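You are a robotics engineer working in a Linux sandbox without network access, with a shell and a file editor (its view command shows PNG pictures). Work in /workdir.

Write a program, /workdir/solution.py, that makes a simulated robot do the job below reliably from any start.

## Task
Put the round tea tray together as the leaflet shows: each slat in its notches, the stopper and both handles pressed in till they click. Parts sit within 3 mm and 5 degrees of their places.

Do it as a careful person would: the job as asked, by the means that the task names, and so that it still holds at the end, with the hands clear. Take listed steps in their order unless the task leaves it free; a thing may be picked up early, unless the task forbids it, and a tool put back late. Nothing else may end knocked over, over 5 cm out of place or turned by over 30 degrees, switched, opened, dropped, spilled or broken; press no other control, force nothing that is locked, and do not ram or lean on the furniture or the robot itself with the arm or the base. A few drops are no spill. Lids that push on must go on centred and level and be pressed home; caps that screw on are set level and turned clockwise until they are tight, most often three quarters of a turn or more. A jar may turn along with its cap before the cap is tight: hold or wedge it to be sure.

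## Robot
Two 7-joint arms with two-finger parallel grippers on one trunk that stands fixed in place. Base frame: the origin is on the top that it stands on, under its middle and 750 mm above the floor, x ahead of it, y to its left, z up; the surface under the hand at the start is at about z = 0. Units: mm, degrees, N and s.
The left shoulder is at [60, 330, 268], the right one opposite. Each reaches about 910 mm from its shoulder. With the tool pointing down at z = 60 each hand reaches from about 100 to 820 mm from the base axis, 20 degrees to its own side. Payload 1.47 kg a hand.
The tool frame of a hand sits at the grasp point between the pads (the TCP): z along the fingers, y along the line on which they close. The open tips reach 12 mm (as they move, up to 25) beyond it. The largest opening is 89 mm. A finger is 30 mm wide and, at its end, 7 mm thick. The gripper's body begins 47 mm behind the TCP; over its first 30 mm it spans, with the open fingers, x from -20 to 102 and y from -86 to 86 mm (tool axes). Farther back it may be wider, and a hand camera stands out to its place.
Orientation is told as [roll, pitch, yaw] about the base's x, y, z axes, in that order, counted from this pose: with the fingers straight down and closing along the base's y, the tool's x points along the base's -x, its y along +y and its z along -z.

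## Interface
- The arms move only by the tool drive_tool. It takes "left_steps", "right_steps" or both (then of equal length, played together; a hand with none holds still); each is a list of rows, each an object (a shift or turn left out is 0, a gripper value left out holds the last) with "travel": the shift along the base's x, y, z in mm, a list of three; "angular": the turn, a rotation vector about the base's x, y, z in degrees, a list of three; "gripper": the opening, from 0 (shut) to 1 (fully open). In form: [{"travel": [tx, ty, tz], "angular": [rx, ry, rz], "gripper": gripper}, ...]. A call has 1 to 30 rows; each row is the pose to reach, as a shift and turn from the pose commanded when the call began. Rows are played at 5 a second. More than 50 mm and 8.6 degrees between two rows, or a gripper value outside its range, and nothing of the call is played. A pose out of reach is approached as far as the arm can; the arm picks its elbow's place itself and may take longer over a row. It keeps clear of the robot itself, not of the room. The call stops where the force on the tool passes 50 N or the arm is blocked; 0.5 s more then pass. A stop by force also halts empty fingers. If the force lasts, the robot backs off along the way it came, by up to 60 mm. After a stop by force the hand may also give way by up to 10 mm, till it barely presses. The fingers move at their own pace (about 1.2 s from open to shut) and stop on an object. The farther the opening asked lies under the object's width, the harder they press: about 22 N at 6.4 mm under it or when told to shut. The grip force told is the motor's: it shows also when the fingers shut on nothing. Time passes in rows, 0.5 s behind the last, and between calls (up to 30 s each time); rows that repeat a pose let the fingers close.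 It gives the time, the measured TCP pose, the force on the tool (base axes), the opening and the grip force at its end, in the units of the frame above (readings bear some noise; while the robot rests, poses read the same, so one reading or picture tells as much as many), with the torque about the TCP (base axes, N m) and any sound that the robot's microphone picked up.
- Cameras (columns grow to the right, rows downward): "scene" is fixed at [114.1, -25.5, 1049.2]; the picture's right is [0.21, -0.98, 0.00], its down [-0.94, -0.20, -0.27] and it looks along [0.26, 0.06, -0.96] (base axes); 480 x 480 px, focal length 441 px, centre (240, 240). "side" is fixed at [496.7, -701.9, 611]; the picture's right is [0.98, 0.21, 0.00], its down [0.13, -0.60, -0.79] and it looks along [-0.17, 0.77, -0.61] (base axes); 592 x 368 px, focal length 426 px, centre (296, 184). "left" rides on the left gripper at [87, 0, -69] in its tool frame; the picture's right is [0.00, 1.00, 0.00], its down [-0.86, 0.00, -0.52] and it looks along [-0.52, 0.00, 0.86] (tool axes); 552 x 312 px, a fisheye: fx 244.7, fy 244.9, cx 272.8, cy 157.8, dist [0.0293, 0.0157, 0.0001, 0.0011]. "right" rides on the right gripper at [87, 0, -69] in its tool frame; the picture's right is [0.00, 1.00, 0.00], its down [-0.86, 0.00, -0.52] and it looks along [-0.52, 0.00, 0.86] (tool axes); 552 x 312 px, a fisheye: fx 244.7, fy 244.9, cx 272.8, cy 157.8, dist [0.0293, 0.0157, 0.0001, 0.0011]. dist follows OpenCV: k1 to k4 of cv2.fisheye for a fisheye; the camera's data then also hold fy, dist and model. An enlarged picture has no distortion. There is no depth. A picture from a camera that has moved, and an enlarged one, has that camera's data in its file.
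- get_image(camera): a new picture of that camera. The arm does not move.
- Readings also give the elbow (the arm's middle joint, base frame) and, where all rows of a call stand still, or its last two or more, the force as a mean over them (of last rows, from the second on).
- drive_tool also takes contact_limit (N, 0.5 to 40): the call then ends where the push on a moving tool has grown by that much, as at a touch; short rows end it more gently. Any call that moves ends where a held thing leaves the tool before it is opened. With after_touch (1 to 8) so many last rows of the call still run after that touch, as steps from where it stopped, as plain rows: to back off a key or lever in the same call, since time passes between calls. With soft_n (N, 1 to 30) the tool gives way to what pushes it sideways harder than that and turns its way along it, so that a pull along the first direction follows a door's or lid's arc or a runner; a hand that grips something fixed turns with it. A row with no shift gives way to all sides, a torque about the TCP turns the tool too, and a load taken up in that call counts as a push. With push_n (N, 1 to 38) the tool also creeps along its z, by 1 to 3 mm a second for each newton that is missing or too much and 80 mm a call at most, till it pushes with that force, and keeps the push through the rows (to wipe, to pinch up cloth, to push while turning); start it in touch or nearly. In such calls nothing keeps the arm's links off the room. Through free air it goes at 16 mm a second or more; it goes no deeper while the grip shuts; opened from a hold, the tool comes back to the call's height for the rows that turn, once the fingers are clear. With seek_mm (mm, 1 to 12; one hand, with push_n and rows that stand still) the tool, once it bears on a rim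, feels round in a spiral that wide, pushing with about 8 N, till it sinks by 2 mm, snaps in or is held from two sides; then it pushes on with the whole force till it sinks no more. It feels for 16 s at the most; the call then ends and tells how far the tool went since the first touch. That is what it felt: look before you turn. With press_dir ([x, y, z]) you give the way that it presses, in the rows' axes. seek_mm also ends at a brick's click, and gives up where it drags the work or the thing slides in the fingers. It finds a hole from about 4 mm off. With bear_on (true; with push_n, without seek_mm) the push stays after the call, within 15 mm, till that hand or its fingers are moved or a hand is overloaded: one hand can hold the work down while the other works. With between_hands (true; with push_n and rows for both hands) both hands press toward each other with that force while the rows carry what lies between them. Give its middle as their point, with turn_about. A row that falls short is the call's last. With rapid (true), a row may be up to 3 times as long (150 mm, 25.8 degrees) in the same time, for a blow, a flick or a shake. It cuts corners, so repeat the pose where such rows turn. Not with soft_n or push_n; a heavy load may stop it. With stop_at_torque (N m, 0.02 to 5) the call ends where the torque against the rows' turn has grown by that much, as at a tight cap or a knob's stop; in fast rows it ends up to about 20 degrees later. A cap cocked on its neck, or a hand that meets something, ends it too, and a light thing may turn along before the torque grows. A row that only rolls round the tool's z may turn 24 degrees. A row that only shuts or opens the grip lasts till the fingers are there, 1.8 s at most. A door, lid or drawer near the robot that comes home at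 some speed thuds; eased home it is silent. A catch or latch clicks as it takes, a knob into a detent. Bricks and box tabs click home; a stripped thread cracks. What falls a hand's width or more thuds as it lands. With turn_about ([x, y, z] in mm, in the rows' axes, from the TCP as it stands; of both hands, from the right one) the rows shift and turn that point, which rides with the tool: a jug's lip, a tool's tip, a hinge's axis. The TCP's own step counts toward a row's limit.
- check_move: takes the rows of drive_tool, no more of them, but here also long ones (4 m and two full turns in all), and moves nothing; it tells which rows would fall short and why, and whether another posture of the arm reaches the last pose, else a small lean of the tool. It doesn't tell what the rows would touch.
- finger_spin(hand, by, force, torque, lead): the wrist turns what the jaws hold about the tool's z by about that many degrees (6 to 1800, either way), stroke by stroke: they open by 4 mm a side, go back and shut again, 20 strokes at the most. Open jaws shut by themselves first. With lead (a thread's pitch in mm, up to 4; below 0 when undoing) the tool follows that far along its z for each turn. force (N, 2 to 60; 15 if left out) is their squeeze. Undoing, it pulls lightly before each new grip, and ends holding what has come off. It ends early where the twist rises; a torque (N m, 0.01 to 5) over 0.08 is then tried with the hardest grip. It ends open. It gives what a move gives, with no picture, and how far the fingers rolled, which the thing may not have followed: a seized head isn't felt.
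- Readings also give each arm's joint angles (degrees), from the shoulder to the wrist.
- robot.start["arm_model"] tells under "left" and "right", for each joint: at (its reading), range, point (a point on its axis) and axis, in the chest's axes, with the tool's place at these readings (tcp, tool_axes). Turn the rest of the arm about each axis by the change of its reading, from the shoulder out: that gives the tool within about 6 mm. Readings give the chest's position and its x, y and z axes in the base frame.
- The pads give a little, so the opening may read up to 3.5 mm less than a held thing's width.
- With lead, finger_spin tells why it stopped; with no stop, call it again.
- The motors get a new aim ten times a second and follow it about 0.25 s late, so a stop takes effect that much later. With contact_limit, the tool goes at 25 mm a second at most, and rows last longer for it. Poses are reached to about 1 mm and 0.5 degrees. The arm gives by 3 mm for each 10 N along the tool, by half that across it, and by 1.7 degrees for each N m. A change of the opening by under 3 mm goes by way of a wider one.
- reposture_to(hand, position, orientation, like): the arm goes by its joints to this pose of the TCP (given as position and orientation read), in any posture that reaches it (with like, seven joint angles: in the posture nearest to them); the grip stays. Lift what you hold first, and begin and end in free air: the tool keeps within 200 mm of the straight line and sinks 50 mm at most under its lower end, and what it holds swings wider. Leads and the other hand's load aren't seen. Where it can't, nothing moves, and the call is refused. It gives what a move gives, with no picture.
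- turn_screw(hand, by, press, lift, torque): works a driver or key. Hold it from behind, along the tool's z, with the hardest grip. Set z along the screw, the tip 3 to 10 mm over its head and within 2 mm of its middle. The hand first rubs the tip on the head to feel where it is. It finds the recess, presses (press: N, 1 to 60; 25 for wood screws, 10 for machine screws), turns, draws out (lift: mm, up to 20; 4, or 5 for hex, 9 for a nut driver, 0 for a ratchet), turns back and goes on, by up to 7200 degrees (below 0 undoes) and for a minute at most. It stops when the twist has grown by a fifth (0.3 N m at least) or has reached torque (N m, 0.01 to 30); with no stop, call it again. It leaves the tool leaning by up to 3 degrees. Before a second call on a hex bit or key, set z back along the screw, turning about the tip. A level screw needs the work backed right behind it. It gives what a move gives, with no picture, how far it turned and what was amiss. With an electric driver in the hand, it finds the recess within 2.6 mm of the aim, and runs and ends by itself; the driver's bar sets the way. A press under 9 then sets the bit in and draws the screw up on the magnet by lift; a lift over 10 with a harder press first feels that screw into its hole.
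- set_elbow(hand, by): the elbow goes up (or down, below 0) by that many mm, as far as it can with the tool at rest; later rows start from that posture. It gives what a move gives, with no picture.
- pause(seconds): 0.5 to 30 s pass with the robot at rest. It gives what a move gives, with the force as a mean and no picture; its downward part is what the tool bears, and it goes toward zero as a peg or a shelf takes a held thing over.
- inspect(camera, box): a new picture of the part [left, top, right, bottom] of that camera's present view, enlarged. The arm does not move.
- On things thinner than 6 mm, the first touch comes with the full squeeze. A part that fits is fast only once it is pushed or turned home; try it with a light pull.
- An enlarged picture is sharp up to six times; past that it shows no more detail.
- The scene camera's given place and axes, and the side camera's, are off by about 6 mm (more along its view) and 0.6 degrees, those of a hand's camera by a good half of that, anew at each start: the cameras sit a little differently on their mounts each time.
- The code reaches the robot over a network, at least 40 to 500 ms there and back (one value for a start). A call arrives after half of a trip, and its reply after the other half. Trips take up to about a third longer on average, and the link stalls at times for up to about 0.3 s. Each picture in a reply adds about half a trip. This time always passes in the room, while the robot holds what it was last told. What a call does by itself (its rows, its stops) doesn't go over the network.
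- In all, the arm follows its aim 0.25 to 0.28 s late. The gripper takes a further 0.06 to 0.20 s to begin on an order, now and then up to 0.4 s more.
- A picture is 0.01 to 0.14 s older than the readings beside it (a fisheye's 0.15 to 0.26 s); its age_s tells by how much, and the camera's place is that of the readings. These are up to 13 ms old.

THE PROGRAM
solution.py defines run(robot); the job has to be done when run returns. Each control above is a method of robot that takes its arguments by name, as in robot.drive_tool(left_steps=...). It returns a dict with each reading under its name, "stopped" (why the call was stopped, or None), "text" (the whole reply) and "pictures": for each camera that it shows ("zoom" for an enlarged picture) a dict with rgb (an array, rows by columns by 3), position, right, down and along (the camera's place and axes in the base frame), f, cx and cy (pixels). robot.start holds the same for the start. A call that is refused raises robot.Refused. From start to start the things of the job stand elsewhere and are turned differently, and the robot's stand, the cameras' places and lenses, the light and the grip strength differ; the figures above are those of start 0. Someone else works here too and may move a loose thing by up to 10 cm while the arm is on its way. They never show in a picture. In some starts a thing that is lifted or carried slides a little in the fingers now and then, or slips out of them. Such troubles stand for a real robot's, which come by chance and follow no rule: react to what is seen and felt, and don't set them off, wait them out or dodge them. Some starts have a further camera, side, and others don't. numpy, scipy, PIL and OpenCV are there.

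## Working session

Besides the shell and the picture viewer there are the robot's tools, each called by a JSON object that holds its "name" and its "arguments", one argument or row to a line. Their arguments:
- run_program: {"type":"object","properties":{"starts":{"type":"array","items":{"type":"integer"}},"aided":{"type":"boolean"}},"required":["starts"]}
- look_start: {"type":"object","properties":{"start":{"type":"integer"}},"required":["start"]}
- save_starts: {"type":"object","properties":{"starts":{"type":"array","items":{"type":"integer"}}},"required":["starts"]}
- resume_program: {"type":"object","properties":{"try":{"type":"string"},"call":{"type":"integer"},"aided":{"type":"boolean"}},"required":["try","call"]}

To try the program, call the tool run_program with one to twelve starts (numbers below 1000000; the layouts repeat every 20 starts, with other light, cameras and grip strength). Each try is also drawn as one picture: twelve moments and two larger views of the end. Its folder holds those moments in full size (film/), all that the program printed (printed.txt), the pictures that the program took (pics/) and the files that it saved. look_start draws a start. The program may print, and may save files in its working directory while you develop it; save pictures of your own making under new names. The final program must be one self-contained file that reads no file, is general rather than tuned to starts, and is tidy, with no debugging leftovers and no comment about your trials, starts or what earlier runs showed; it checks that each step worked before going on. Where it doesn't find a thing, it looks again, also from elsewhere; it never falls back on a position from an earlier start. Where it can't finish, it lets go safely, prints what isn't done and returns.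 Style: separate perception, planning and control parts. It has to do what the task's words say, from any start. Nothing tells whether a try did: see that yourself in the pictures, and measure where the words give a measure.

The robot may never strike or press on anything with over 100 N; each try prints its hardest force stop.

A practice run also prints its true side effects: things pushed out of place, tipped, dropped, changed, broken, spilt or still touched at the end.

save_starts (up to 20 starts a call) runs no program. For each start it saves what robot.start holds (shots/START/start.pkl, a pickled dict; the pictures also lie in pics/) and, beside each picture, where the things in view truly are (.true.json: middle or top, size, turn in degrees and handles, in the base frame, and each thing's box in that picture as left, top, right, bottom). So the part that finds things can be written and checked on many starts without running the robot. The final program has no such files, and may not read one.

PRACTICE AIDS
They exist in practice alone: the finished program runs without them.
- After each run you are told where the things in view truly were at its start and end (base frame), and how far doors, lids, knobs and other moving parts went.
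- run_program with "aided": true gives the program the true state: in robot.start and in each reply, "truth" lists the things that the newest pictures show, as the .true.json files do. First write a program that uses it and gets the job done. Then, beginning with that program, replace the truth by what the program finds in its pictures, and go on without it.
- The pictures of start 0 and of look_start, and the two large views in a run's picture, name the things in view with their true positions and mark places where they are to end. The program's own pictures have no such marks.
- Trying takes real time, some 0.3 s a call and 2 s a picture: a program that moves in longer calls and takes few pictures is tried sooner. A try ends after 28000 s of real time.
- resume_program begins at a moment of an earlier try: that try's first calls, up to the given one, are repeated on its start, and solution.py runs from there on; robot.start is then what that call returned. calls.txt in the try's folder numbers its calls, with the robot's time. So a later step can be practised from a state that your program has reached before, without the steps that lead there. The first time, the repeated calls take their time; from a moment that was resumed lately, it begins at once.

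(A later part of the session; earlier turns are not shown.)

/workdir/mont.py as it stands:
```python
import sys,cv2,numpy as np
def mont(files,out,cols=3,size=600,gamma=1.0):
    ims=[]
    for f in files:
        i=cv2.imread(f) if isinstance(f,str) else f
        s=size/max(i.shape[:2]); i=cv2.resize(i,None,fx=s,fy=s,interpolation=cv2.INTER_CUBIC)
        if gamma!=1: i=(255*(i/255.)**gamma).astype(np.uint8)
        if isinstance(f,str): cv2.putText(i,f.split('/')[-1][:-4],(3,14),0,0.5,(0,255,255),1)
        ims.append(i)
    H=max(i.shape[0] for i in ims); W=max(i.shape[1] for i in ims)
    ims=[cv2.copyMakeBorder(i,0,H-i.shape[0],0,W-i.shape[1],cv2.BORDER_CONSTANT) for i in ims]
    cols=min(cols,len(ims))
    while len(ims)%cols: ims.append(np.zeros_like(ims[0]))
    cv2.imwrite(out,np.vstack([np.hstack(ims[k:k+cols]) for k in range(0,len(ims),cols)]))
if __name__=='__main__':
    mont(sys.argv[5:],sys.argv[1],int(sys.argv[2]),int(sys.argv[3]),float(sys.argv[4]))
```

View /workdir/pics/m.png

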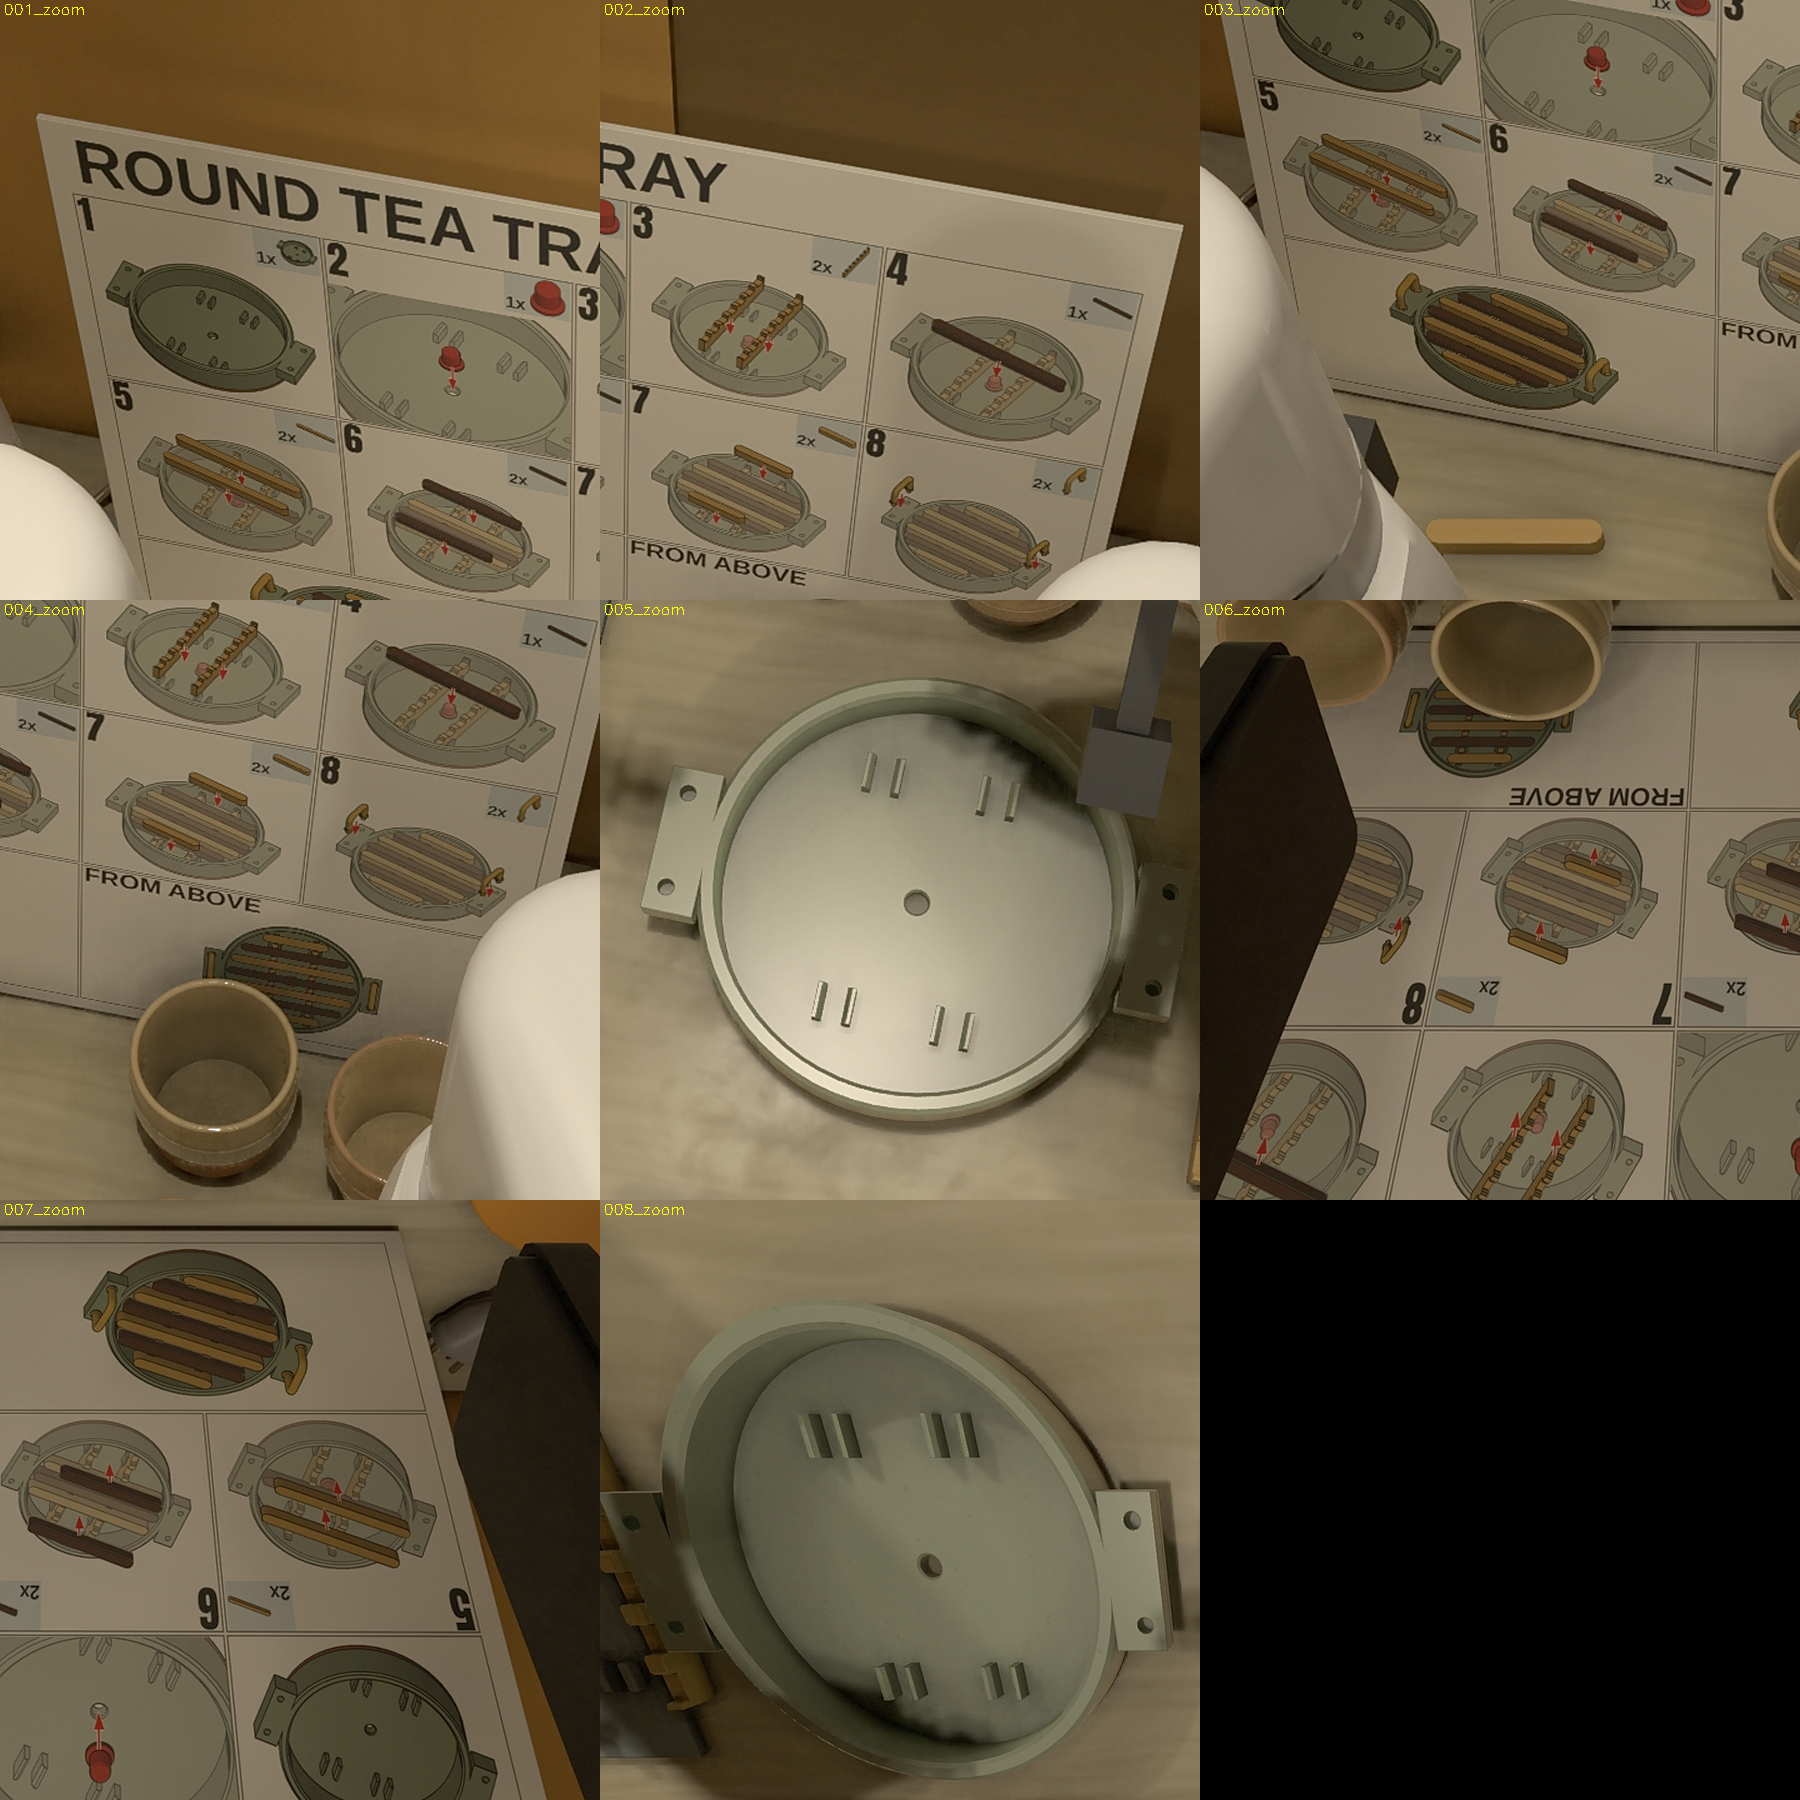

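```bash
cd /workdir; python3 - <<'E'
import pickle,numpy as np
np.set_printoptions(precision=4,suppress=True,linewidth=200)
for s in range(0,20,2):
    d=pickle.load(open(f'/workdir/shots/{s}/start.pkl','rb'))
    for h in ('left','right'):
        p=d['pictures'][h]
        print(s,h,np.array(p['position'])-d[h+'_position'],p['along'],p['right'],d[h+'_orientation'],np.array(d['arm_model'][h]['tcp'])+d['chest position']-d[h+'_position'], d[h+'_joint angles'])
E
cat runs/002_start0/pics/00[5-8]_zoom.json; which gcc cc g++ clang; pip list 2>/dev/null
```

```text
0 left [-87.    0.2  69.2] [ 0.5177  0.0007 -0.8556] [0.0003 1.     0.0009] [0.0, 0.0, 0.0] [ 0.   0.1 -0. ] [39.1, -32.6, -9.4, 128.3, -5.1, 83.9, -148.3]
0 right [-86.1   0.7  69.4] [ 0.518   0.0003 -0.8554] [0.0003 1.     0.0006] [0.0, 0.0, 0.0] [0.1 0.3 0. ] [37.0, -10.1, 2.4, 120.5, 0.4, 69.5, -140.7]
2 left [-86.3   0.1  69.2] [ 0.5174 -0.0014 -0.8558] [ 0.001  1.    -0.001] [0.0, 0.0, 0.0] [0.  0.1 0. ] [-42.0, -30.4, 33.2, 135.1, 17.0, 71.9, 161.9]
2 right [-86.4  -0.3  69.5] [ 0.5173 -0.0014 -0.8558] [ 0.0012  1.     -0.0009] [0.0, 0.0, 0.0] [0.1 0.4 0.3] [27.1, 8.1, 12.9, 86.8, -1.8, 85.4, -140.0]
4 left [-86.8  -0.1  69.4] [ 0.5166  0.0002 -0.8562] [0.0008 1.     0.0008] [0.0, 0.0, 0.0] [0.1 0.1 0.1] [29.8, -31.2, -14.2, 131.9, -7.5, 78.6, -161.0]
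4 right [-87.3   0.8  69. ] [ 0.5169  0.0002 -0.856 ] [0.0012 1.     0.001 ] [0.0, 0.0, 0.0] [ 0.1  0.4 -0.2] [35.4, -10.1, 3.9, 120.8, 0.7, 69.3, -141.0]
6 left [-86.7  -0.2  69.4] [ 0.5177  0.0005 -0.8556] [0.0008 1.     0.0011] [0.0, 0.0, 0.0] [-0.3 -0.1  0.2] [-41.9, -40.9, 22.4, 128.0, 14.5, 90.7, 155.6]
6 right [-87.1  -0.5  69.4] [ 0.5179  0.0002 -0.8554] [0.0014 1.     0.001 ] [0.0, 0.0, 0.0] [ 0.2 -0.1  0.2] [30.4, 9.7, 10.8, 94.8, -1.9, 75.7, -138.4]
8 left [-87.1   0.3  69.1] [ 0.5173 -0.0004 -0.8558] [ 0.0006  1.     -0.    ] [0.0, 0.0, 0.0] [-0.2  0.1  0.2] [-54.2, -25.1, 30.5, 127.4, 12.9, 74.9, 150.5]
8 right [-86.8   0.6  69.3] [ 0.5175  0.     -0.8557] [0.0003 1.     0.0002] [0.0, 0.0, 0.0] [-0.1  0.1  0.2] [42.5, 2.0, 5.1, 104.7, -0.2, 73.2, -132.3]
10 left [-86.4  -0.1  69. ] [ 0.5175  0.0023 -0.8557] [-0.001   1.      0.0021] [0.0, 0.0, 0.0] [-0.1  0.1  0.1] [49.4, -28.0, -26.2, 124.4, -12.1, 81.3, -152.2]
10 right [-86.5  -0.6  69.2] [ 0.5174  0.002  -0.8557] [-0.0008  1.      0.0018] [0.0, 0.0, 0.0] [-0.1 -0.1 -0.1] [26.3, -3.5, 4.2, 116.6, 0.3, 66.8, -149.6]
12 left [-86.6  -0.4  69.1] [ 0.5174  0.0008 -0.8557] [0.0004 1.     0.0012] [0.0, 0.0, 0.0] [ 0.2 -0.3 -0.1] [-49.8, -61.2, 19.1, 146.0, 16.7, 93.6, 140.7]
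12 right [-87.4  -0.1  69. ] [ 0.5181  0.     -0.8553] [0.0007 1.     0.0004] [0.0, -0.1, 0.0] [ 0.  -0.1 -0.1] [104.5, -35.9, -89.9, 111.4, -37.9, 72.8, -152.4]
14 left [-86.5  -0.2  69.6] [ 0.5167  0.0006 -0.8561] [0.0012 1.     0.0014] [0.0, 0.0, 0.0] [ 0.  -0.2  0.1] [-31.8, -23.1, 14.6, 121.8, 5.7, 80.7, 160.7]
14 right [-86.5  -0.1  69.2] [ 0.5161  0.0007 -0.8565] [0.001  1.     0.0015] [0.0, 0.0, 0.0] [ 0.  0. -0.] [36.2, -9.4, 3.8, 115.6, 0.7, 73.8, -140.2]
16 left [-86.7  -0.2  69.3] [ 0.5171 -0.0007 -0.8559] [ 0.0001  1.     -0.0007] [0.0, 0.0, 0.0] [ 0.   0.  -0.1] [-52.0, -32.1, 34.1, 127.5, 17.6, 80.4, 154.8]
16 right [-87.1  -0.1  69.1] [ 0.5171 -0.0003 -0.8559] [-0.      1.     -0.0003] [0.0, 0.0, 0.0] [ 0.1  0.3 -0.2] [37.0, -9.0, 3.2, 117.2, 0.5, 71.8, -140.0]
18 left [-86.8  -0.2  69.3] [ 0.5168 -0.001  -0.8561] [ 0.0006  1.     -0.0008] [0.0, 0.0, 0.0] [-0.1  0.2  0.2] [15.0, -28.3, -1.7, 129.3, -0.8, 79.0, -166.3]
18 right [-87.2   0.2  69.5] [ 0.517  -0.0007 -0.856 ] [ 0.0003  1.     -0.0006] [0.0, 0.0, 0.0] [0.  0.3 0.2] [83.3, -18.5, -50.6, 118.7, -14.8, 73.9, -141.5]
{"position": [114.1, -25.5, 1049.2], "right": [0.2111, -0.9775, 0.0], "down": [-0.9419, -0.2034, -0.2673], "along": [0.2612, 0.0564, -0.9636], "f": 1923.7, "cx": 218.2, "cy": 54.5, "age_s": 0.11}{"position": [254.9, 191.4, 405.5], "right": [0.0001, 1.0, 0.0009], "down": [0.8556, -0.0005, 0.5177], "along": [0.5177, 0.0008, -0.8556], "f": 921.9, "cx": 520.9, "cy": -160.0, "age_s": 0.195}{"position": [254.9, 191.4, 405.5], "right": [0.0001, 1.0, 0.0009], "down": [0.8556, -0.0005, 0.5177], "along": [0.5177, 0.0008, -0.8556], "f": 931.2, "cx": 55.3, "cy": -161.8, "age_s": 0.174}{"position": [254.9, 191.4, 405.5], "right": [0.0001, 1.0, 0.0009], "down": [0.8556, -0.0005, 0.5178], "along": [0.5178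, 0.0008, -0.8556], "f": 694.2, "cx": 676.0, "cy": 653.6, "age_s": 0.166}which: no gcc in (/usr/local/sbin:/usr/local/bin:/usr/sbin:/usr/bin:/sbin:/bin)
which: no cc in (/usr/local/sbin:/usr/local/bin:/usr/sbin:/usr/bin:/sbin:/bin)
which: no g++ in (/usr/local/sbin:/usr/local/bin:/usr/sbin:/usr/bin:/sbin:/bin)
which: no clang in (/usr/local/sbin:/usr/local/bin:/usr/sbin:/usr/bin:/sbin:/bin)
```

```bash
mkdir -p /workdir/dev && cd /workdir && cat > dev/xlib.py <<'E'
import numpy as np, cv2, pickle, time
from scipy.spatial.transform import Rotation as Rot
R0=np.diag([-1.,1,-1])
def rpy(r,p,y): return Rot.from_euler('xyz',[r,p,y],degrees=True).as_matrix()@R0
def rv(v): return Rot.from_rotvec(np.asarray(v,float),degrees=True).as_matrix()
CAMP=np.array([87,0,-69.]); CAMR=np.array([[0,1,0],[-.8556,0,-.5177],[-.5177,0,.8556]])
class X:
    def __init__(s,robot):
        s.r=robot; s.last=robot.start; s.log=[]; s.n=0
    def pose(s,h):
        return np.array(s.last[h+'_position'],float), rpy(*s.last[h+'_orientation'])
    def call(s,name,**k):
        o=getattr(s.r,name)(**k)
        if 'left_position' in o: s.last=o
        s.log.append((name,k,{a:b for a,b in o.items() if a!='pictures'}))
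        return o
    def rows(s,h,p,R,g=None,step=45,ang=8,n=1):
        p0,Ra=s.pose(h)
        if p is None: p=p0
        if R is None: R=Ra
        w=Rot.from_matrix(R@Ra.T).as_rotvec(degrees=True); d=np.array(p,float)-p0
        n=int(max(n,np.ceil(np.linalg.norm(d)/step),np.ceil(np.linalg.norm(w)/ang)))
        rows=[{'travel':(d*(i+1)/n).tolist(),'angular':(w*(i+1)/n).tolist()} for i in range(n)]
        if g is not None:
            for r in rows: r['gripper']=g
        return rows
    def move(s,h,p=None,R=None,g=None,step=45,ang=8,n=1,hold=0,quiet=False,**k):
        rows=s.rows(h,p,R,g,step,ang,n)
        rows+= [rows[-1]]*hold
        o=s.call('drive_tool',**{h+'_steps':rows},**k)
        if not quiet: s.show(h,o,p)
        return o
    def show(s,h,o,p=None):
        extra=[l for l in o['text'].split('\n') if not l.startswith(('left_','right_','chest','clock','truth','left joints allow','right joints allow'))]
        print(h,'want',None if p is None else np.round(p,1).tolist(),'at',o[h+'_position'],o[h+'_orientation'],'F',o[h+'_wrist_force'],'T',o[h+'_wrist_torque'],'op',o[h+'_opening'],o[h+'_gripper_force'],'q',o[h+'_joint angles'],o['stopped'],extra)
    def grip(s,h,g):
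        o=s.call('drive_tool',**{h+'_steps':[{'gripper':g}]}); s.show(h,o); return o
    def fish(s,h,pts):
        p,R=s.pose(h); c=((np.atleast_2d(pts)-p)@R-CAMP)@CAMR.T
        r=np.hypot(c[:,0],c[:,1])+1e-9; t=np.arctan2(r,c[:,2]); td=t*(1+.0293*t**2+.0157*t**4+.0001*t**6+.0011*t**8)
        return np.c_[272.8+244.7*td*c[:,0]/r,157.8+244.9*td*c[:,1]/r]
    def zoom(s,h,c,rad,tag=''):
        pts=np.array(c,float)+rad*np.vstack([np.eye(3)[:2],-np.eye(3)[:2]])
        uv=s.fish(h,pts); lo=np.maximum(uv.min(0),0); hi=np.minimum(uv.max(0),[552,312])
        return s.box(h,[int(lo[0]),int(lo[1]),int(hi[0]),int(hi[1])],tag)
    def box(s,h,box,tag=''):
        o=s.r.inspect(camera=h,box=box); z=o['pictures']['zoom']
        s.log.append(('pic',dict(h=h,box=box,tag=tag,read={a:b for a,b in s.last.items() if a!='pictures'},truth=o.get('truth')),z))
        return z
    def view(s,h,target,dist,R):
        """put the camera dist from target, looking at it, with tool axes R"""
        along=R@CAMR[2]
        return np.array(target,float)-dist*along-R@CAMP
    def save(s): pickle.dump(s.log,open('log.pkl','wb'))
E
cat > solution.py <<'E'
import sys; sys.path.insert(0,'/workdir/dev')
from xlib import *
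def run(robot):
    x=X(robot); t0=time.time()
    x.move('right',[300,-300,260],rpy(0,0,0))
    T=np.array([300,8,15.])
    for (r,p,y) in [(0,-20,0),(0,0,-30),(0,-15,-60),(0,-25,-90),(0,0,-90),(0,-10,-130),(0,-25,-170)]:
        R=rpy(r,-p,y)
        x.move('left',x.view('left',T,300,R),R)
        x.zoom('left',T,125,'tray')
    R=rpy(0,0,-90)
    x.move('left',[300,250,200],R)
    x.move('left',[300,300,200],rpy(0,0,0))
    for (r,p,y) in [(0,-20,0),(0,0,30),(0,-15,60),(0,-25,90),(0,0,90),(0,-10,130),(0,-25,170)]:
        R=rpy(r,-p,y)
        x.move('right',x.view('right',T,300,R),R)
        x.zoom('right',T,125,'tray')
    print(time.time()-t0)
    x.save()
E
(echo; cat dev/xlib.py; sed 1,2d solution.py) > /tmp/s.py; cp /tmp/s.py solution.py
```

```text
(no output)
```

{"name": "run_program", "arguments": {
  "starts": [0],
  "aided": true
}}

```text
start 0: the program ran to its end; ended at 48 s after 31 calls; force stops 0; side effects: pressed on wallx- with the arm or base; picture: runs/003_start0/film.png
truly, at the start (base frame, mm): longest dark slat middle [288.0, 245.0, 20.0], turned 0.0 degrees; long pale slat middle [251.0, 391.0, 17.0], turned 133.0 degrees; long pale slat middle [288.0, 303.0, 20.0], turned 0.0 degrees; short dark slat middle [289.0, 216.0, 20.0], turned 0.0 degrees; short dark slat middle [288.0, 274.0, 20.0], turned 0.0 degrees; short pale slat middle [454.0, 242.0, 15.0], turned -15.0 degrees; short pale slat middle [560.0, 239.0, 7.0], turned -78.0 degrees; notched bearer middle [287.0, -140.0, 12.0], turned -179.0 degrees; notched bearer middle [302.0, -206.0, 20.0], turned 0.0 degrees; brass handle middle [487.0, -295.0, 22.0], turned -26.0 degrees; brass handle middle [198.0, -299.0, 22.0], turned -156.0 degrees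; red drain stopper middle [338.0, -294.0, 19.0], turned -90.0 degrees; kettle lid middle [506.0, -172.0, 207.0], turned to 80.0 degrees (shut 0.0, open 80.0); kettle lid button middle [502.0, -195.0, 148.0], slid to -0.0 (shut 0.0, open 3.0); stoneware cup middle [468.0, -13.0, 35.0], turned 111.0 degrees; electric kettle middle [511.0, -140.0, 74.0], turned -99.0 degrees
truly, at the end (base frame, mm): longest dark slat middle [288.0, 245.0, 20.0], turned 0.0 degrees; long pale slat middle [251.0, 391.0, 17.0], turned 133.0 degrees; long pale slat middle [288.0, 303.0, 20.0], turned 0.0 degrees; short dark slat middle [289.0, 216.0, 20.0], turned 0.0 degrees; short dark slat middle [288.0, 274.0, 20.0], turned 0.0 degrees; short pale slat middle [454.0, 242.0, 15.0], turned -15.0 degrees; short pale slat middle [560.0, 239.0, 7.0], turned -78.0 degrees; notched bearer middle [287.0, -140.0, 12.0], turned -179.0 degrees; notched bearer middle [302.0, -206.0, 20.0], turned 0.0 degrees; brass handle middle [487.0, -295.0, 22.0], turned -26.0 degrees; brass handle middle [198.0, -299.0, 22.0], turned -156.0 degrees; red drain stopper middle [338.0, -294.0, 19.0], turned -90.0 degrees; stoneware tub middle [302.0, 0.0, 21.0], turned -90.0 degrees; slat board middle [333.0, 245.0, 7.0], turned -90.0 degrees; kettle lid middle [506.0, -172.0, 207.0], turned to 80.0 degrees (shut 0.0, open 80.0); stoneware cup middle [468.0, -13.0, 35.0], turned 111.0 degrees
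truly, parts that move: kettle lid turns from 0 (shut) to 80 (open) degrees: 80 at the start, 80 to 80 on the way, 80 at the end; kettle lid button slides from 0 (shut) to 3 (open) mm: -0 at the start, -0 to -0 on the way, -0 at the end
ant on something, up to 164 N', 'hardest press of base, trunk or arm so far: 152 N', 'stops so far: 3', 'stopped in row 3 (left hand): the arm was blocked (upper arm on something outside); the commanded pose is now the measured one']
right want [300.0, 8.0, 214.7] at [301.6, 6.0, 211.1] [0.1, 19.8, -0.1] F [0.0, 0.6, -0.1] T [-0.03, 0.01, 0.0] op 88.9 0.0 q [44.0, 0.8, 2.5, 118.1, 14.8, 75.5, -138.9] None ['hardest press of base, trunk or arm so far: 152 N', 'stops so far: 3']
right want [240.8, -26.2, 202.7] at [238.7, -23.5, 206.5] [-0.2, 0.1, 30.2] F [0.5, -0.5, 0.6] T [0.01, 0.02, -0.01] op 88.9 0.0 q [50.1, -21.0, 9.1, 141.2, 3.6, 59.9, -153.4] None ['hardest press of base, trunk or arm so far: 152 N', 'stops so far: 3']
right want [291.3, -7.1, 214.0] at [292.3, -6.4, 214.3] [0.0, 15.2, 59.9] F [0.2, 0.4, -0.7] T [0.01, 0.01, 0.0] op 88.9 0.0 q [154.8, -46.9, -79.6, 115.0, -39.2, 93.4, -150.2] None ['hardest press of base, trunk or arm so far: 152 N', 'stops so far: 3']
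right want [300.0, 25.4, 214.0] at [293.6, 0.2, 213.5] [-0.2, 17.4, 66.8] F [-0.6, -0.7, 0.0] T [0.01, 0.01, -0.02] op 88.9 0.0 q [160.0, -46.8, -82.4, 111.7, -40.2, 96.6, -156.0] None ['right hand out of reach, approached as far as the arm can: row 2 (row 2: the arm would meet the other arm; short by 9.0 mm and 8.0 degrees)', 'hardest press of base, trunk or arm so far: 152 N', 'stops so far: 3']
right want [300.0, -60.3, 202.7] at [299.7, -60.1, 203.3] [-0.4, -0.1, 90.0] F [-0.1, 0.8, 0.8] T [0.01, 0.02, 0.02] op 88.9 0.1 q [133.4, -65.1, -63.7, 135.9, -54.8, 88.7, -175.3] None ['hardest press of base, trunk or arm so far: 152 N', 'stops so far: 3']
right want [322.3, -18.6, 211.7] at [310.7, -41.0, 207.0] [-0.9, 4.5, 108.6] F [0.1, 0.0, 0.7] T [0.02, 0.0, -0.03] op 88.9 0.1 q [175.3, -112.9, -43.4, 125.6, -84.1, 145.0, -175.2] None ['right hand out of reach, approached as far as the arm can: row 4 (row 4: joint 1, 7 at its end (1 is at the shoulder); short by 9.0 mm and 8.0 degrees)', 'hardest press of base, trunk or arm so far: 152 N', 'stops so far: 3']
right want [282.9, 11.0, 214.0] at [310.5, -41.0, 206.8] [-0.9, 4.7, 108.6] F [-0.1, 0.2, 0.4] T [0.0, -0.01, -0.04] op 88.9 0.0 q [175.3, -112.8, -43.5, 125.6, -84.1, 145.1, -175.1] None ['right hand out of reach, approached as far as the arm can: row 1 (row 1: joint 1, 7 at its end (1 is at the shoulder); short by 7.0 mm and 7.0 degrees)', 'hardest press of base, trunk or arm so far: 152 N', 'stops so far: 3']
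59.56984734535217
```

```bash
cd /workdir; d=$(ls -d runs/* | tail -1); ls $d; cat $d/printed.txt; python3 mont.py pics/m.png 5 400 0.7 $d/pics/*_zoom.png
```

```text
calls.txt
film
film.png
log.pkl
pics
printed.txt
solution.py
right want [300, -300, 260] at [301.1, -298.2, 260.8] [0.0, 0.0, 0.0] F [0.4, -0.5, -0.1] T [0.03, 0.0, -0.03] op 88.9 0.1 q [26.1, -50.0, -13.6, 149.9, -10.6, 79.4, -160.7] None []
left want [300.0, 8.0, 214.7] at [299.5, 5.3, 214.7] [0.0, 20.1, -0.1] F [0.9, -1.2, -0.1] T [-0.04, 0.04, 0.01] op 89.1 0.0 q [47.9, -0.9, -2.3, 119.4, 14.5, 76.3, -139.7] None []
left want [240.8, 42.2, 202.7] at [241.7, 44.7, 203.0] [0.1, -0.1, -29.8] F [-0.4, -0.5, 0.8] T [0.04, 0.02, 0.02] op 89.1 0.0 q [53.1, -24.3, 4.1, 144.7, 1.9, 59.5, -153.9] None []
left want [291.3, 23.1, 214.0] at [291.0, 22.9, 213.7] [-0.2, 15.1, -60.1] F [1.1, -0.5, 0.3] T [0.0, 0.04, 0.01] op 89.1 0.0 q [133.3, -14.2, -74.6, 120.8, -13.5, 78.8, -174.6] None []
left want [300.0, -9.4, 214.0] at [300.1, -9.8, 213.7] [0.0, 24.7, -89.8] F [-0.3, 0.1, 0.1] T [0.03, 0.0, -0.01] op 89.1 0.1 q [172.4, -46.6, -88.2, 104.9, -45.3, 105.7, -175.2] None []
left want [300.0, 76.3, 202.7] at [299.4, 59.5, 202.5] [0.4, 1.4, -90.6] F [-0.5, 0.8, 1.1] T [0.0, 0.05, -0.02] op 89.1 0.0 q [135.6, -65.9, -64.1, 134.8, -55.5, 91.1, -174.6] stopped in row 4 (left hand): the arm was blocked (upper arm on something outside); the commanded pose is now the measured one ['the left upper arm leant on something, up to 92 N', 'hardest press of base, trunk or arm so far: 64 N', 'stops so far: 1', 'stopped in row 4 (left hand): the arm was blocked (upper arm on something outside); the commanded pose is now the measured one']
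left want [322.3, 34.6, 211.7] at [308.2, 47.4, 207.4] [1.1, 5.5, -109.8] F [0.3, 0.4, 0.2] T [-0.06, 0.05, -0.02] op 89.1 0.0 q [175.1, -112.9, -43.2, 126.4, -83.2, 146.0, -175.5] None ['left hand out of reach, approached as far as the arm can: row 4 (row 4: joint 1, 7 at its end (1 is at the shoulder); short by 9.0 mm and 7.0 degrees)', 'hardest press of base, trunk or arm so far: 64 N', 'stops so far: 1']
left want [282.9, 5.0, 214.0] at [307.8, 47.3, 207.3] [1.1, 5.8, -109.8] F [-1.3, 1.1, 0.1] T [0.0, 0.02, 0.0] op 89.1 0.0 q [175.3, -112.6, -43.3, 126.2, -83.2, 146.1, -175.4] None ['left hand out of reach, approached as far as the arm can: row 1 (row 1: joint 1, 7 at its end (1 is at the shoulder); short by 6.0 mm and 8.0 degrees)', 'hardest press of base, trunk or arm so far: 64 N', 'stops so far: 1']
left want [300, 250, 200] at [302.7, 155.2, 202.5] [0.6, 2.5, -99.6] F [1.0, 0.3, 0.3] T [-0.01, -0.01, -0.01] op 89.1 0.1 q [146.3, -111.2, -46.3, 140.7, -68.6, 136.1, -172.7] stopped in row 5 (left hand): the arm was blocked (upper arm on something outside); the commanded pose is now the measured one ['the left upper arm leant on something, up to 115 N', 'hardest press of base, trunk or arm so far: 73 N', 'stops so far: 2', 'stopped in row 5 (left hand): the arm was blocked (upper arm on something outside); the commanded pose is now the measured one']
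left want [300, 300, 200] at [294.5, 154.1, 199.3] [-0.3, 1.8, -95.9] F [0.7, 0.4, 0.0] T [-0.01, 0.01, 0.0] op 89.1 0.0 q [145.6, -111.7, -46.8, 141.6, -67.5, 134.9, -168.2] stopped in row 3 (left hand): the arm was blocked (upper arm on something outside); the commanded pose is now the measured one ['the left upper arm leant on something, up to 164 N', 'hardest press of base, trunk or arm so far: 152 N', 'stops so far: 3', 'stopped in row 3 (left hand): the arm was blocked (upper arm on something outside); the commanded pose is now the measured one']
right want [300.0, 8.0, 214.7] at [301.6, 6.0, 211.1] [0.1, 19.8, -0.1] F [0.0, 0.6, -0.1] T [-0.03, 0.01, 0.0] op 88.9 0.0 q [44.0, 0.8, 2.5, 118.1, 14.8, 75.5, -138.9] None ['hardest press of base, trunk or arm so far: 152 N', 'stops so far: 3']
right want [240.8, -26.2, 202.7] at [238.7, -23.5, 206.5] [-0.2, 0.1, 30.2] F [0.5, -0.5, 0.6] T [0.01, 0.02, -0.01] op 88.9 0.0 q [50.1, -21.0, 9.1, 141.2, 3.6, 59.9, -153.4] None ['hardest press of base, trunk or arm so far: 152 N', 'stops so far: 3']
right want [291.3, -7.1, 214.0] at [292.3, -6.4, 214.3] [0.0, 15.2, 59.9] F [0.2, 0.4, -0.7] T [0.01, 0.01, 0.0] op 88.9 0.0 q [154.8, -46.9, -79.6, 115.0, -39.2, 93.4, -150.2] None ['hardest press of base, trunk or arm so far: 152 N', 'stops so far: 3']
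right want [300.0, 25.4, 214.0] at [293.6, 0.2, 213.5] [-0.2, 17.4, 66.8] F [-0.6, -0.7, 0.0] T [0.01, 0.01, -0.02] op 88.9 0.0 q [160.0, -46.8, -82.4, 111.7, -40.2, 96.6, -156.0] None ['right hand out of reach, approached as far as the arm can: row 2 (row 2: the arm would meet the other arm; short by 9.0 mm and 8.0 degrees)', 'hardest press of base, trunk or arm so far: 152 N', 'stops so far: 3']
right want [300.0, -60.3, 202.7] at [299.7, -60.1, 203.3] [-0.4, -0.1, 90.0] F [-0.1, 0.8, 0.8] T [0.01, 0.02, 0.02] op 88.9 0.1 q [133.4, -65.1, -63.7, 135.9, -54.8, 88.7, -175.3] None ['hardest press of base, trunk or arm so far: 152 N', 'stops so far: 3']
right want [322.3, -18.6, 211.7] at [310.7, -41.0, 207.0] [-0.9, 4.5, 108.6] F [0.1, 0.0, 0.7] T [0.02, 0.0, -0.03] op 88.9 0.1 q [175.3, -112.9, -43.4, 125.6, -84.1, 145.0, -175.2] None ['right hand out of reach, approached as far as the arm can: row 4 (row 4: joint 1, 7 at its end (1 is at the shoulder); short by 9.0 mm and 8.0 degrees)', 'hardest press of base, trunk or arm so far: 152 N', 'stops so far: 3']
right want [282.9, 11.0, 214.0] at [310.5, -41.0, 206.8] [-0.9, 4.7, 108.6] F [-0.1, 0.2, 0.4] T [0.0, -0.01, -0.04] op 88.9 0.0 q [175.3, -112.8, -43.5, 125.6, -84.1, 145.1, -175.1] None ['right hand out of reach, approached as far as the arm can: row 1 (row 1: joint 1, 7 at its end (1 is at the shoulder); short by 7.0 mm and 7.0 degrees)', 'hardest press of base, trunk or arm so far: 152 N', 'stops so far: 3']
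59.56984734535217
```

View /workdir/pics/m.png

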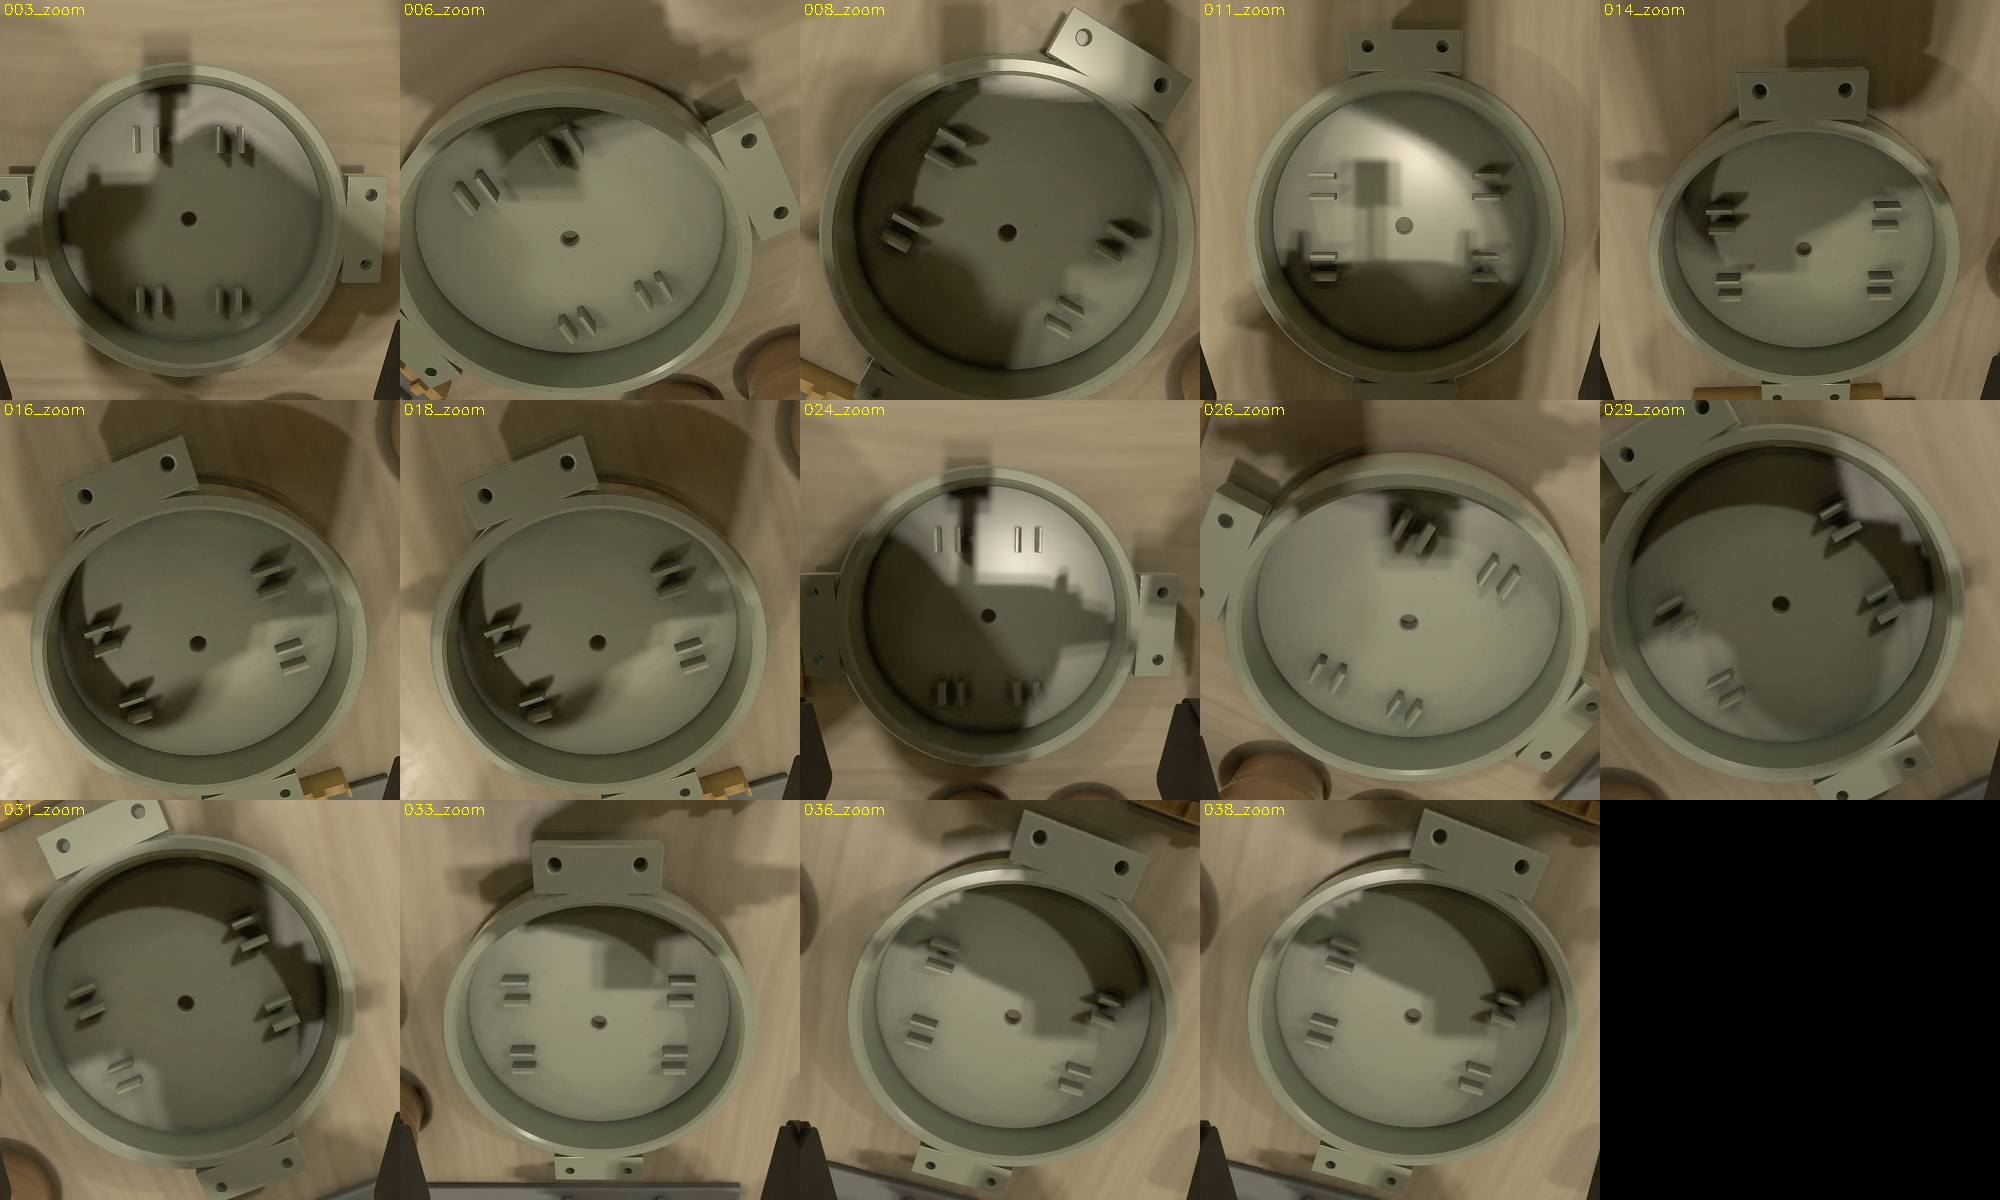

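```bash
cd /workdir; cat > dev/kin0.py <<'E'
import pickle,numpy as np,sys
sys.path.insert(0,'/workdir/dev')
from xlib import *
np.set_printoptions(precision=2,suppress=True,linewidth=200)
st=pickle.load(open('shots/0/start.pkl','rb'))
log=pickle.load(open('runs/003_start0/log.pkl','rb'))
def fk(h,q):
    m=st['arm_model'][h]; R=np.eye(3); t=np.zeros(3); pts=[];ax=[]
    for i in range(7):
        a=np.array(m['axis'][i]);a/=np.linalg.norm(a); p=np.array(m['point'][i])
        pts.append(R@p+t+[0,0,268]); ax.append(R@a)
        Ri=rv(a*(q[i]-m['at'][i])); t=R@(p-Ri@p)+t; R=R@Ri
    return R@m['tcp']+t+[0,0,268], R@np.array(m['tool_axes']).T, np.array(pts),np.array(ax)
for h in ('left','right'):
    p,R,pts,ax=fk(h,np.zeros(7)); print(h,p,R,pts,ax,sep='\n')
for n,k,o in log:
    if n=='pic':
        h=k['h']; r=k['read']; R=rpy(*r[h+'_orientation']); p=np.array(r[h+'_position'])
        Rc=np.array([o['right'],o['down'],o['along']])
        pf,Rf,pts,_=fk(h,r[h+'_joint angles'])
        print(h,'cam',(o['position']-p)@R, Rot.from_matrix(CAMR.T@Rc@R).as_rotvec(degrees=True),'fk',pf-p,Rot.from_matrix(Rf@R.T).as_rotvec(degrees=True), pts[3],r[h+'_elbow'])
for n,k,o in log:
    if n!='pic' and o['stopped']: print(o['left_elbow'])
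print([t for t in log[-1][1]['truth'] or [] if 'tub' in t['name'] or 'board' in t['name']])
for n,k,o in log:
    for t in (k.get('truth') or []) if n=='pic' else []:
        if 'tub' in t['name']: print(t)
E
python3 dev/kin0.py | uniq
```

```text
left
[ -41.13  329.97 1150.19]
[[-1.  0. -0.]
 [-0. -1. -0.]
 [-0. -0.  1.]]
[[  60.    330.    268.  ]
 [  60.    330.    268.  ]
 [  59.98  330.    560.99]
 [ 112.51  330.01  560.99]
 [  34.96  329.99  903.39]
 [ -41.12  329.96 1000.39]]
[[ 0.  0. -1.]
 [-0.  1.  0.]
 [ 0.  0. -1.]
 [ 0.  1.  0.]
 [ 0.  0. -1.]
 [-0.  1.  0.]
 [ 0.  0. -1.]]
right
[ -41.05 -329.89 1150.3 ]
[[-1. -0. -0.]
 [ 0. -1.  0.]
 [-0.  0.  1.]]
[[  60.   -330.    268.  ]
 [  60.   -330.    268.  ]
 [  60.01 -330.04  560.99]
 [ 112.54 -330.    561.04]
 [  35.05 -330.01  903.49]
 [ -41.   -329.97 1000.5 ]]
[[ 0.  0.  1.]
 [ 0.  1.  0.]
 [-0. -0.  1.]
 [ 0.  1. -0.]
 [-0.  0.  1.]
 [ 0.  1. -0.]
 [-0.  0.  1.]]
left cam [ 86.54   1.1  -69.17] [-0.18  0.07 -0.01] fk [0.44 0.21 0.05] [ 0.07 -0.06  0.07] [ 93.66 295.9  561.77] [92.5, 297.6, 562.1]
left cam [ 86.78   0.14 -69.25] [ 0.02 -0.05 -0.04] fk [ 0.13 -0.1   0.22] [-0.06  0.06  0.02] [ 13.27 385.98 556.58] [15.0, 386.5, 553.9]
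left cam [ 86.9   -0.16 -68.94] [0.07 0.08 0.06] fk [0.43 0.16 0.14] [-0.07 -0.03  0.02] [136.89 337.75 555.45] [137.2, 338.5, 555.8]
left cam [ 87.02  -0.42 -69.06] [ 0.12 -0.18  0.1 ] fk [-0.29  0.03 -0.1 ] [-0.03 -0.01 -0.06] [276.84 305.97 470.49] [279.0, 307.9, 469.7]
left cam [ 87.21  -0.41 -68.99] [0.09 0.05 0.06] fk [-0.04  0.04  0.18] [-0.07 -0.03  0.07] [277.45 476.82 408.56] [275.8, 479.2, 405.3]
left cam [ 86.14  -0.14 -69.58] [-0.03 -0.41 -0.04] fk [-0.1   0.09 -0.31] [-0.02  0.11 -0.03] [346.82 318.51 189.25] [347.4, 319.7, 192.2]
left cam [ 86.74   0.2  -69.2 ] [-0.01 -0.11 -0.03] fk [ 0.25 -0.42  0.29] [-0.06  0.02 -0.05] [347.17 317.47 190.68] [348.9, 317.8, 190.6]
right cam [ 86.59   0.62 -69.58] [0.01 0.01 0.04] fk [-0.39 -0.2  -0.  ] [-0.05  0.09 -0.01] [  99.1  -289.05  560.28] [99.4, -288.1, 560.1]
right cam [ 86.23   0.12 -69.15] [-0.03 -0.06 -0.06] fk [-0.44 -0.04 -0.05] [-0.09  0.05 -0.02] [  17.33 -368.08  560.16] [19.0, -369.0, 560.9]
right cam [ 86.34  -0.18 -68.66] [-0.08  0.12 -0.11] fk [ 0.49 -0.44 -0.28] [ 0.04 -0.02 -0.07] [ 269.72 -371.56  475.18] [271.0, -371.3, 474.0]
right cam [ 86.36  -0.47 -69.24] [-0.05  0.07  0.02] fk [ 0.56 -0.55 -0.17] [-0.03 -0.01  0.01] [ 274.05 -352.47  473.69] [271.7, -354.5, 471.2]
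right cam [ 86.78  -1.18 -69.24] [ 0.13 -0.01 -0.11] fk [-0.18 -0.2  -0.29] [-0.07  0.03  0.1 ] [ 270.1  -483.62  412.53] [266.8, -481.5, 412.5]
right cam [ 85.85  -0.38 -69.18] [-0.07 -0.25  0.01] fk [-0.22  0.2  -0.3 ] [-0.04  0.06  0.04] [ 346.8  -317.37  189.16] [347.6, -318.7, 191.3]
right cam [ 86.28  -0.54 -69.16] [-0.07 -0.05  0.01] fk [ 0.06 -0.14 -0.3 ] [-0.04 -0.01 -0.02] [ 346.92 -317.31  189.6 ] [347.7, -317.0, 189.3]
[275.8, 479.2, 405.3]
[318.1, 456.1, 195.2]
[316.6, 460.2, 195.3]
[{'name': 'stoneware tub', 'centre': [302.0, 0.0, 21.0], 'size': [230.0, 190.0, 42.0], 'yaw': -90.0, 'tilt': 0, 'foot_top_z': [0.0, 42.0]}, {'name': 'slat board', 'centre': [333.0, 245.0, 7.0], 'size': [160.0, 310.0, 13.0], 'yaw': -90.0, 'tilt': 0, 'foot_top_z': [0.0, 13.0]}]
{'name': 'stoneware tub', 'centre': [302.0, 0.0, 21.0], 'size': [230.0, 190.0, 42.0], 'yaw': -90.0, 'tilt': 0, 'foot_top_z': [0.0, 42.0]}
```

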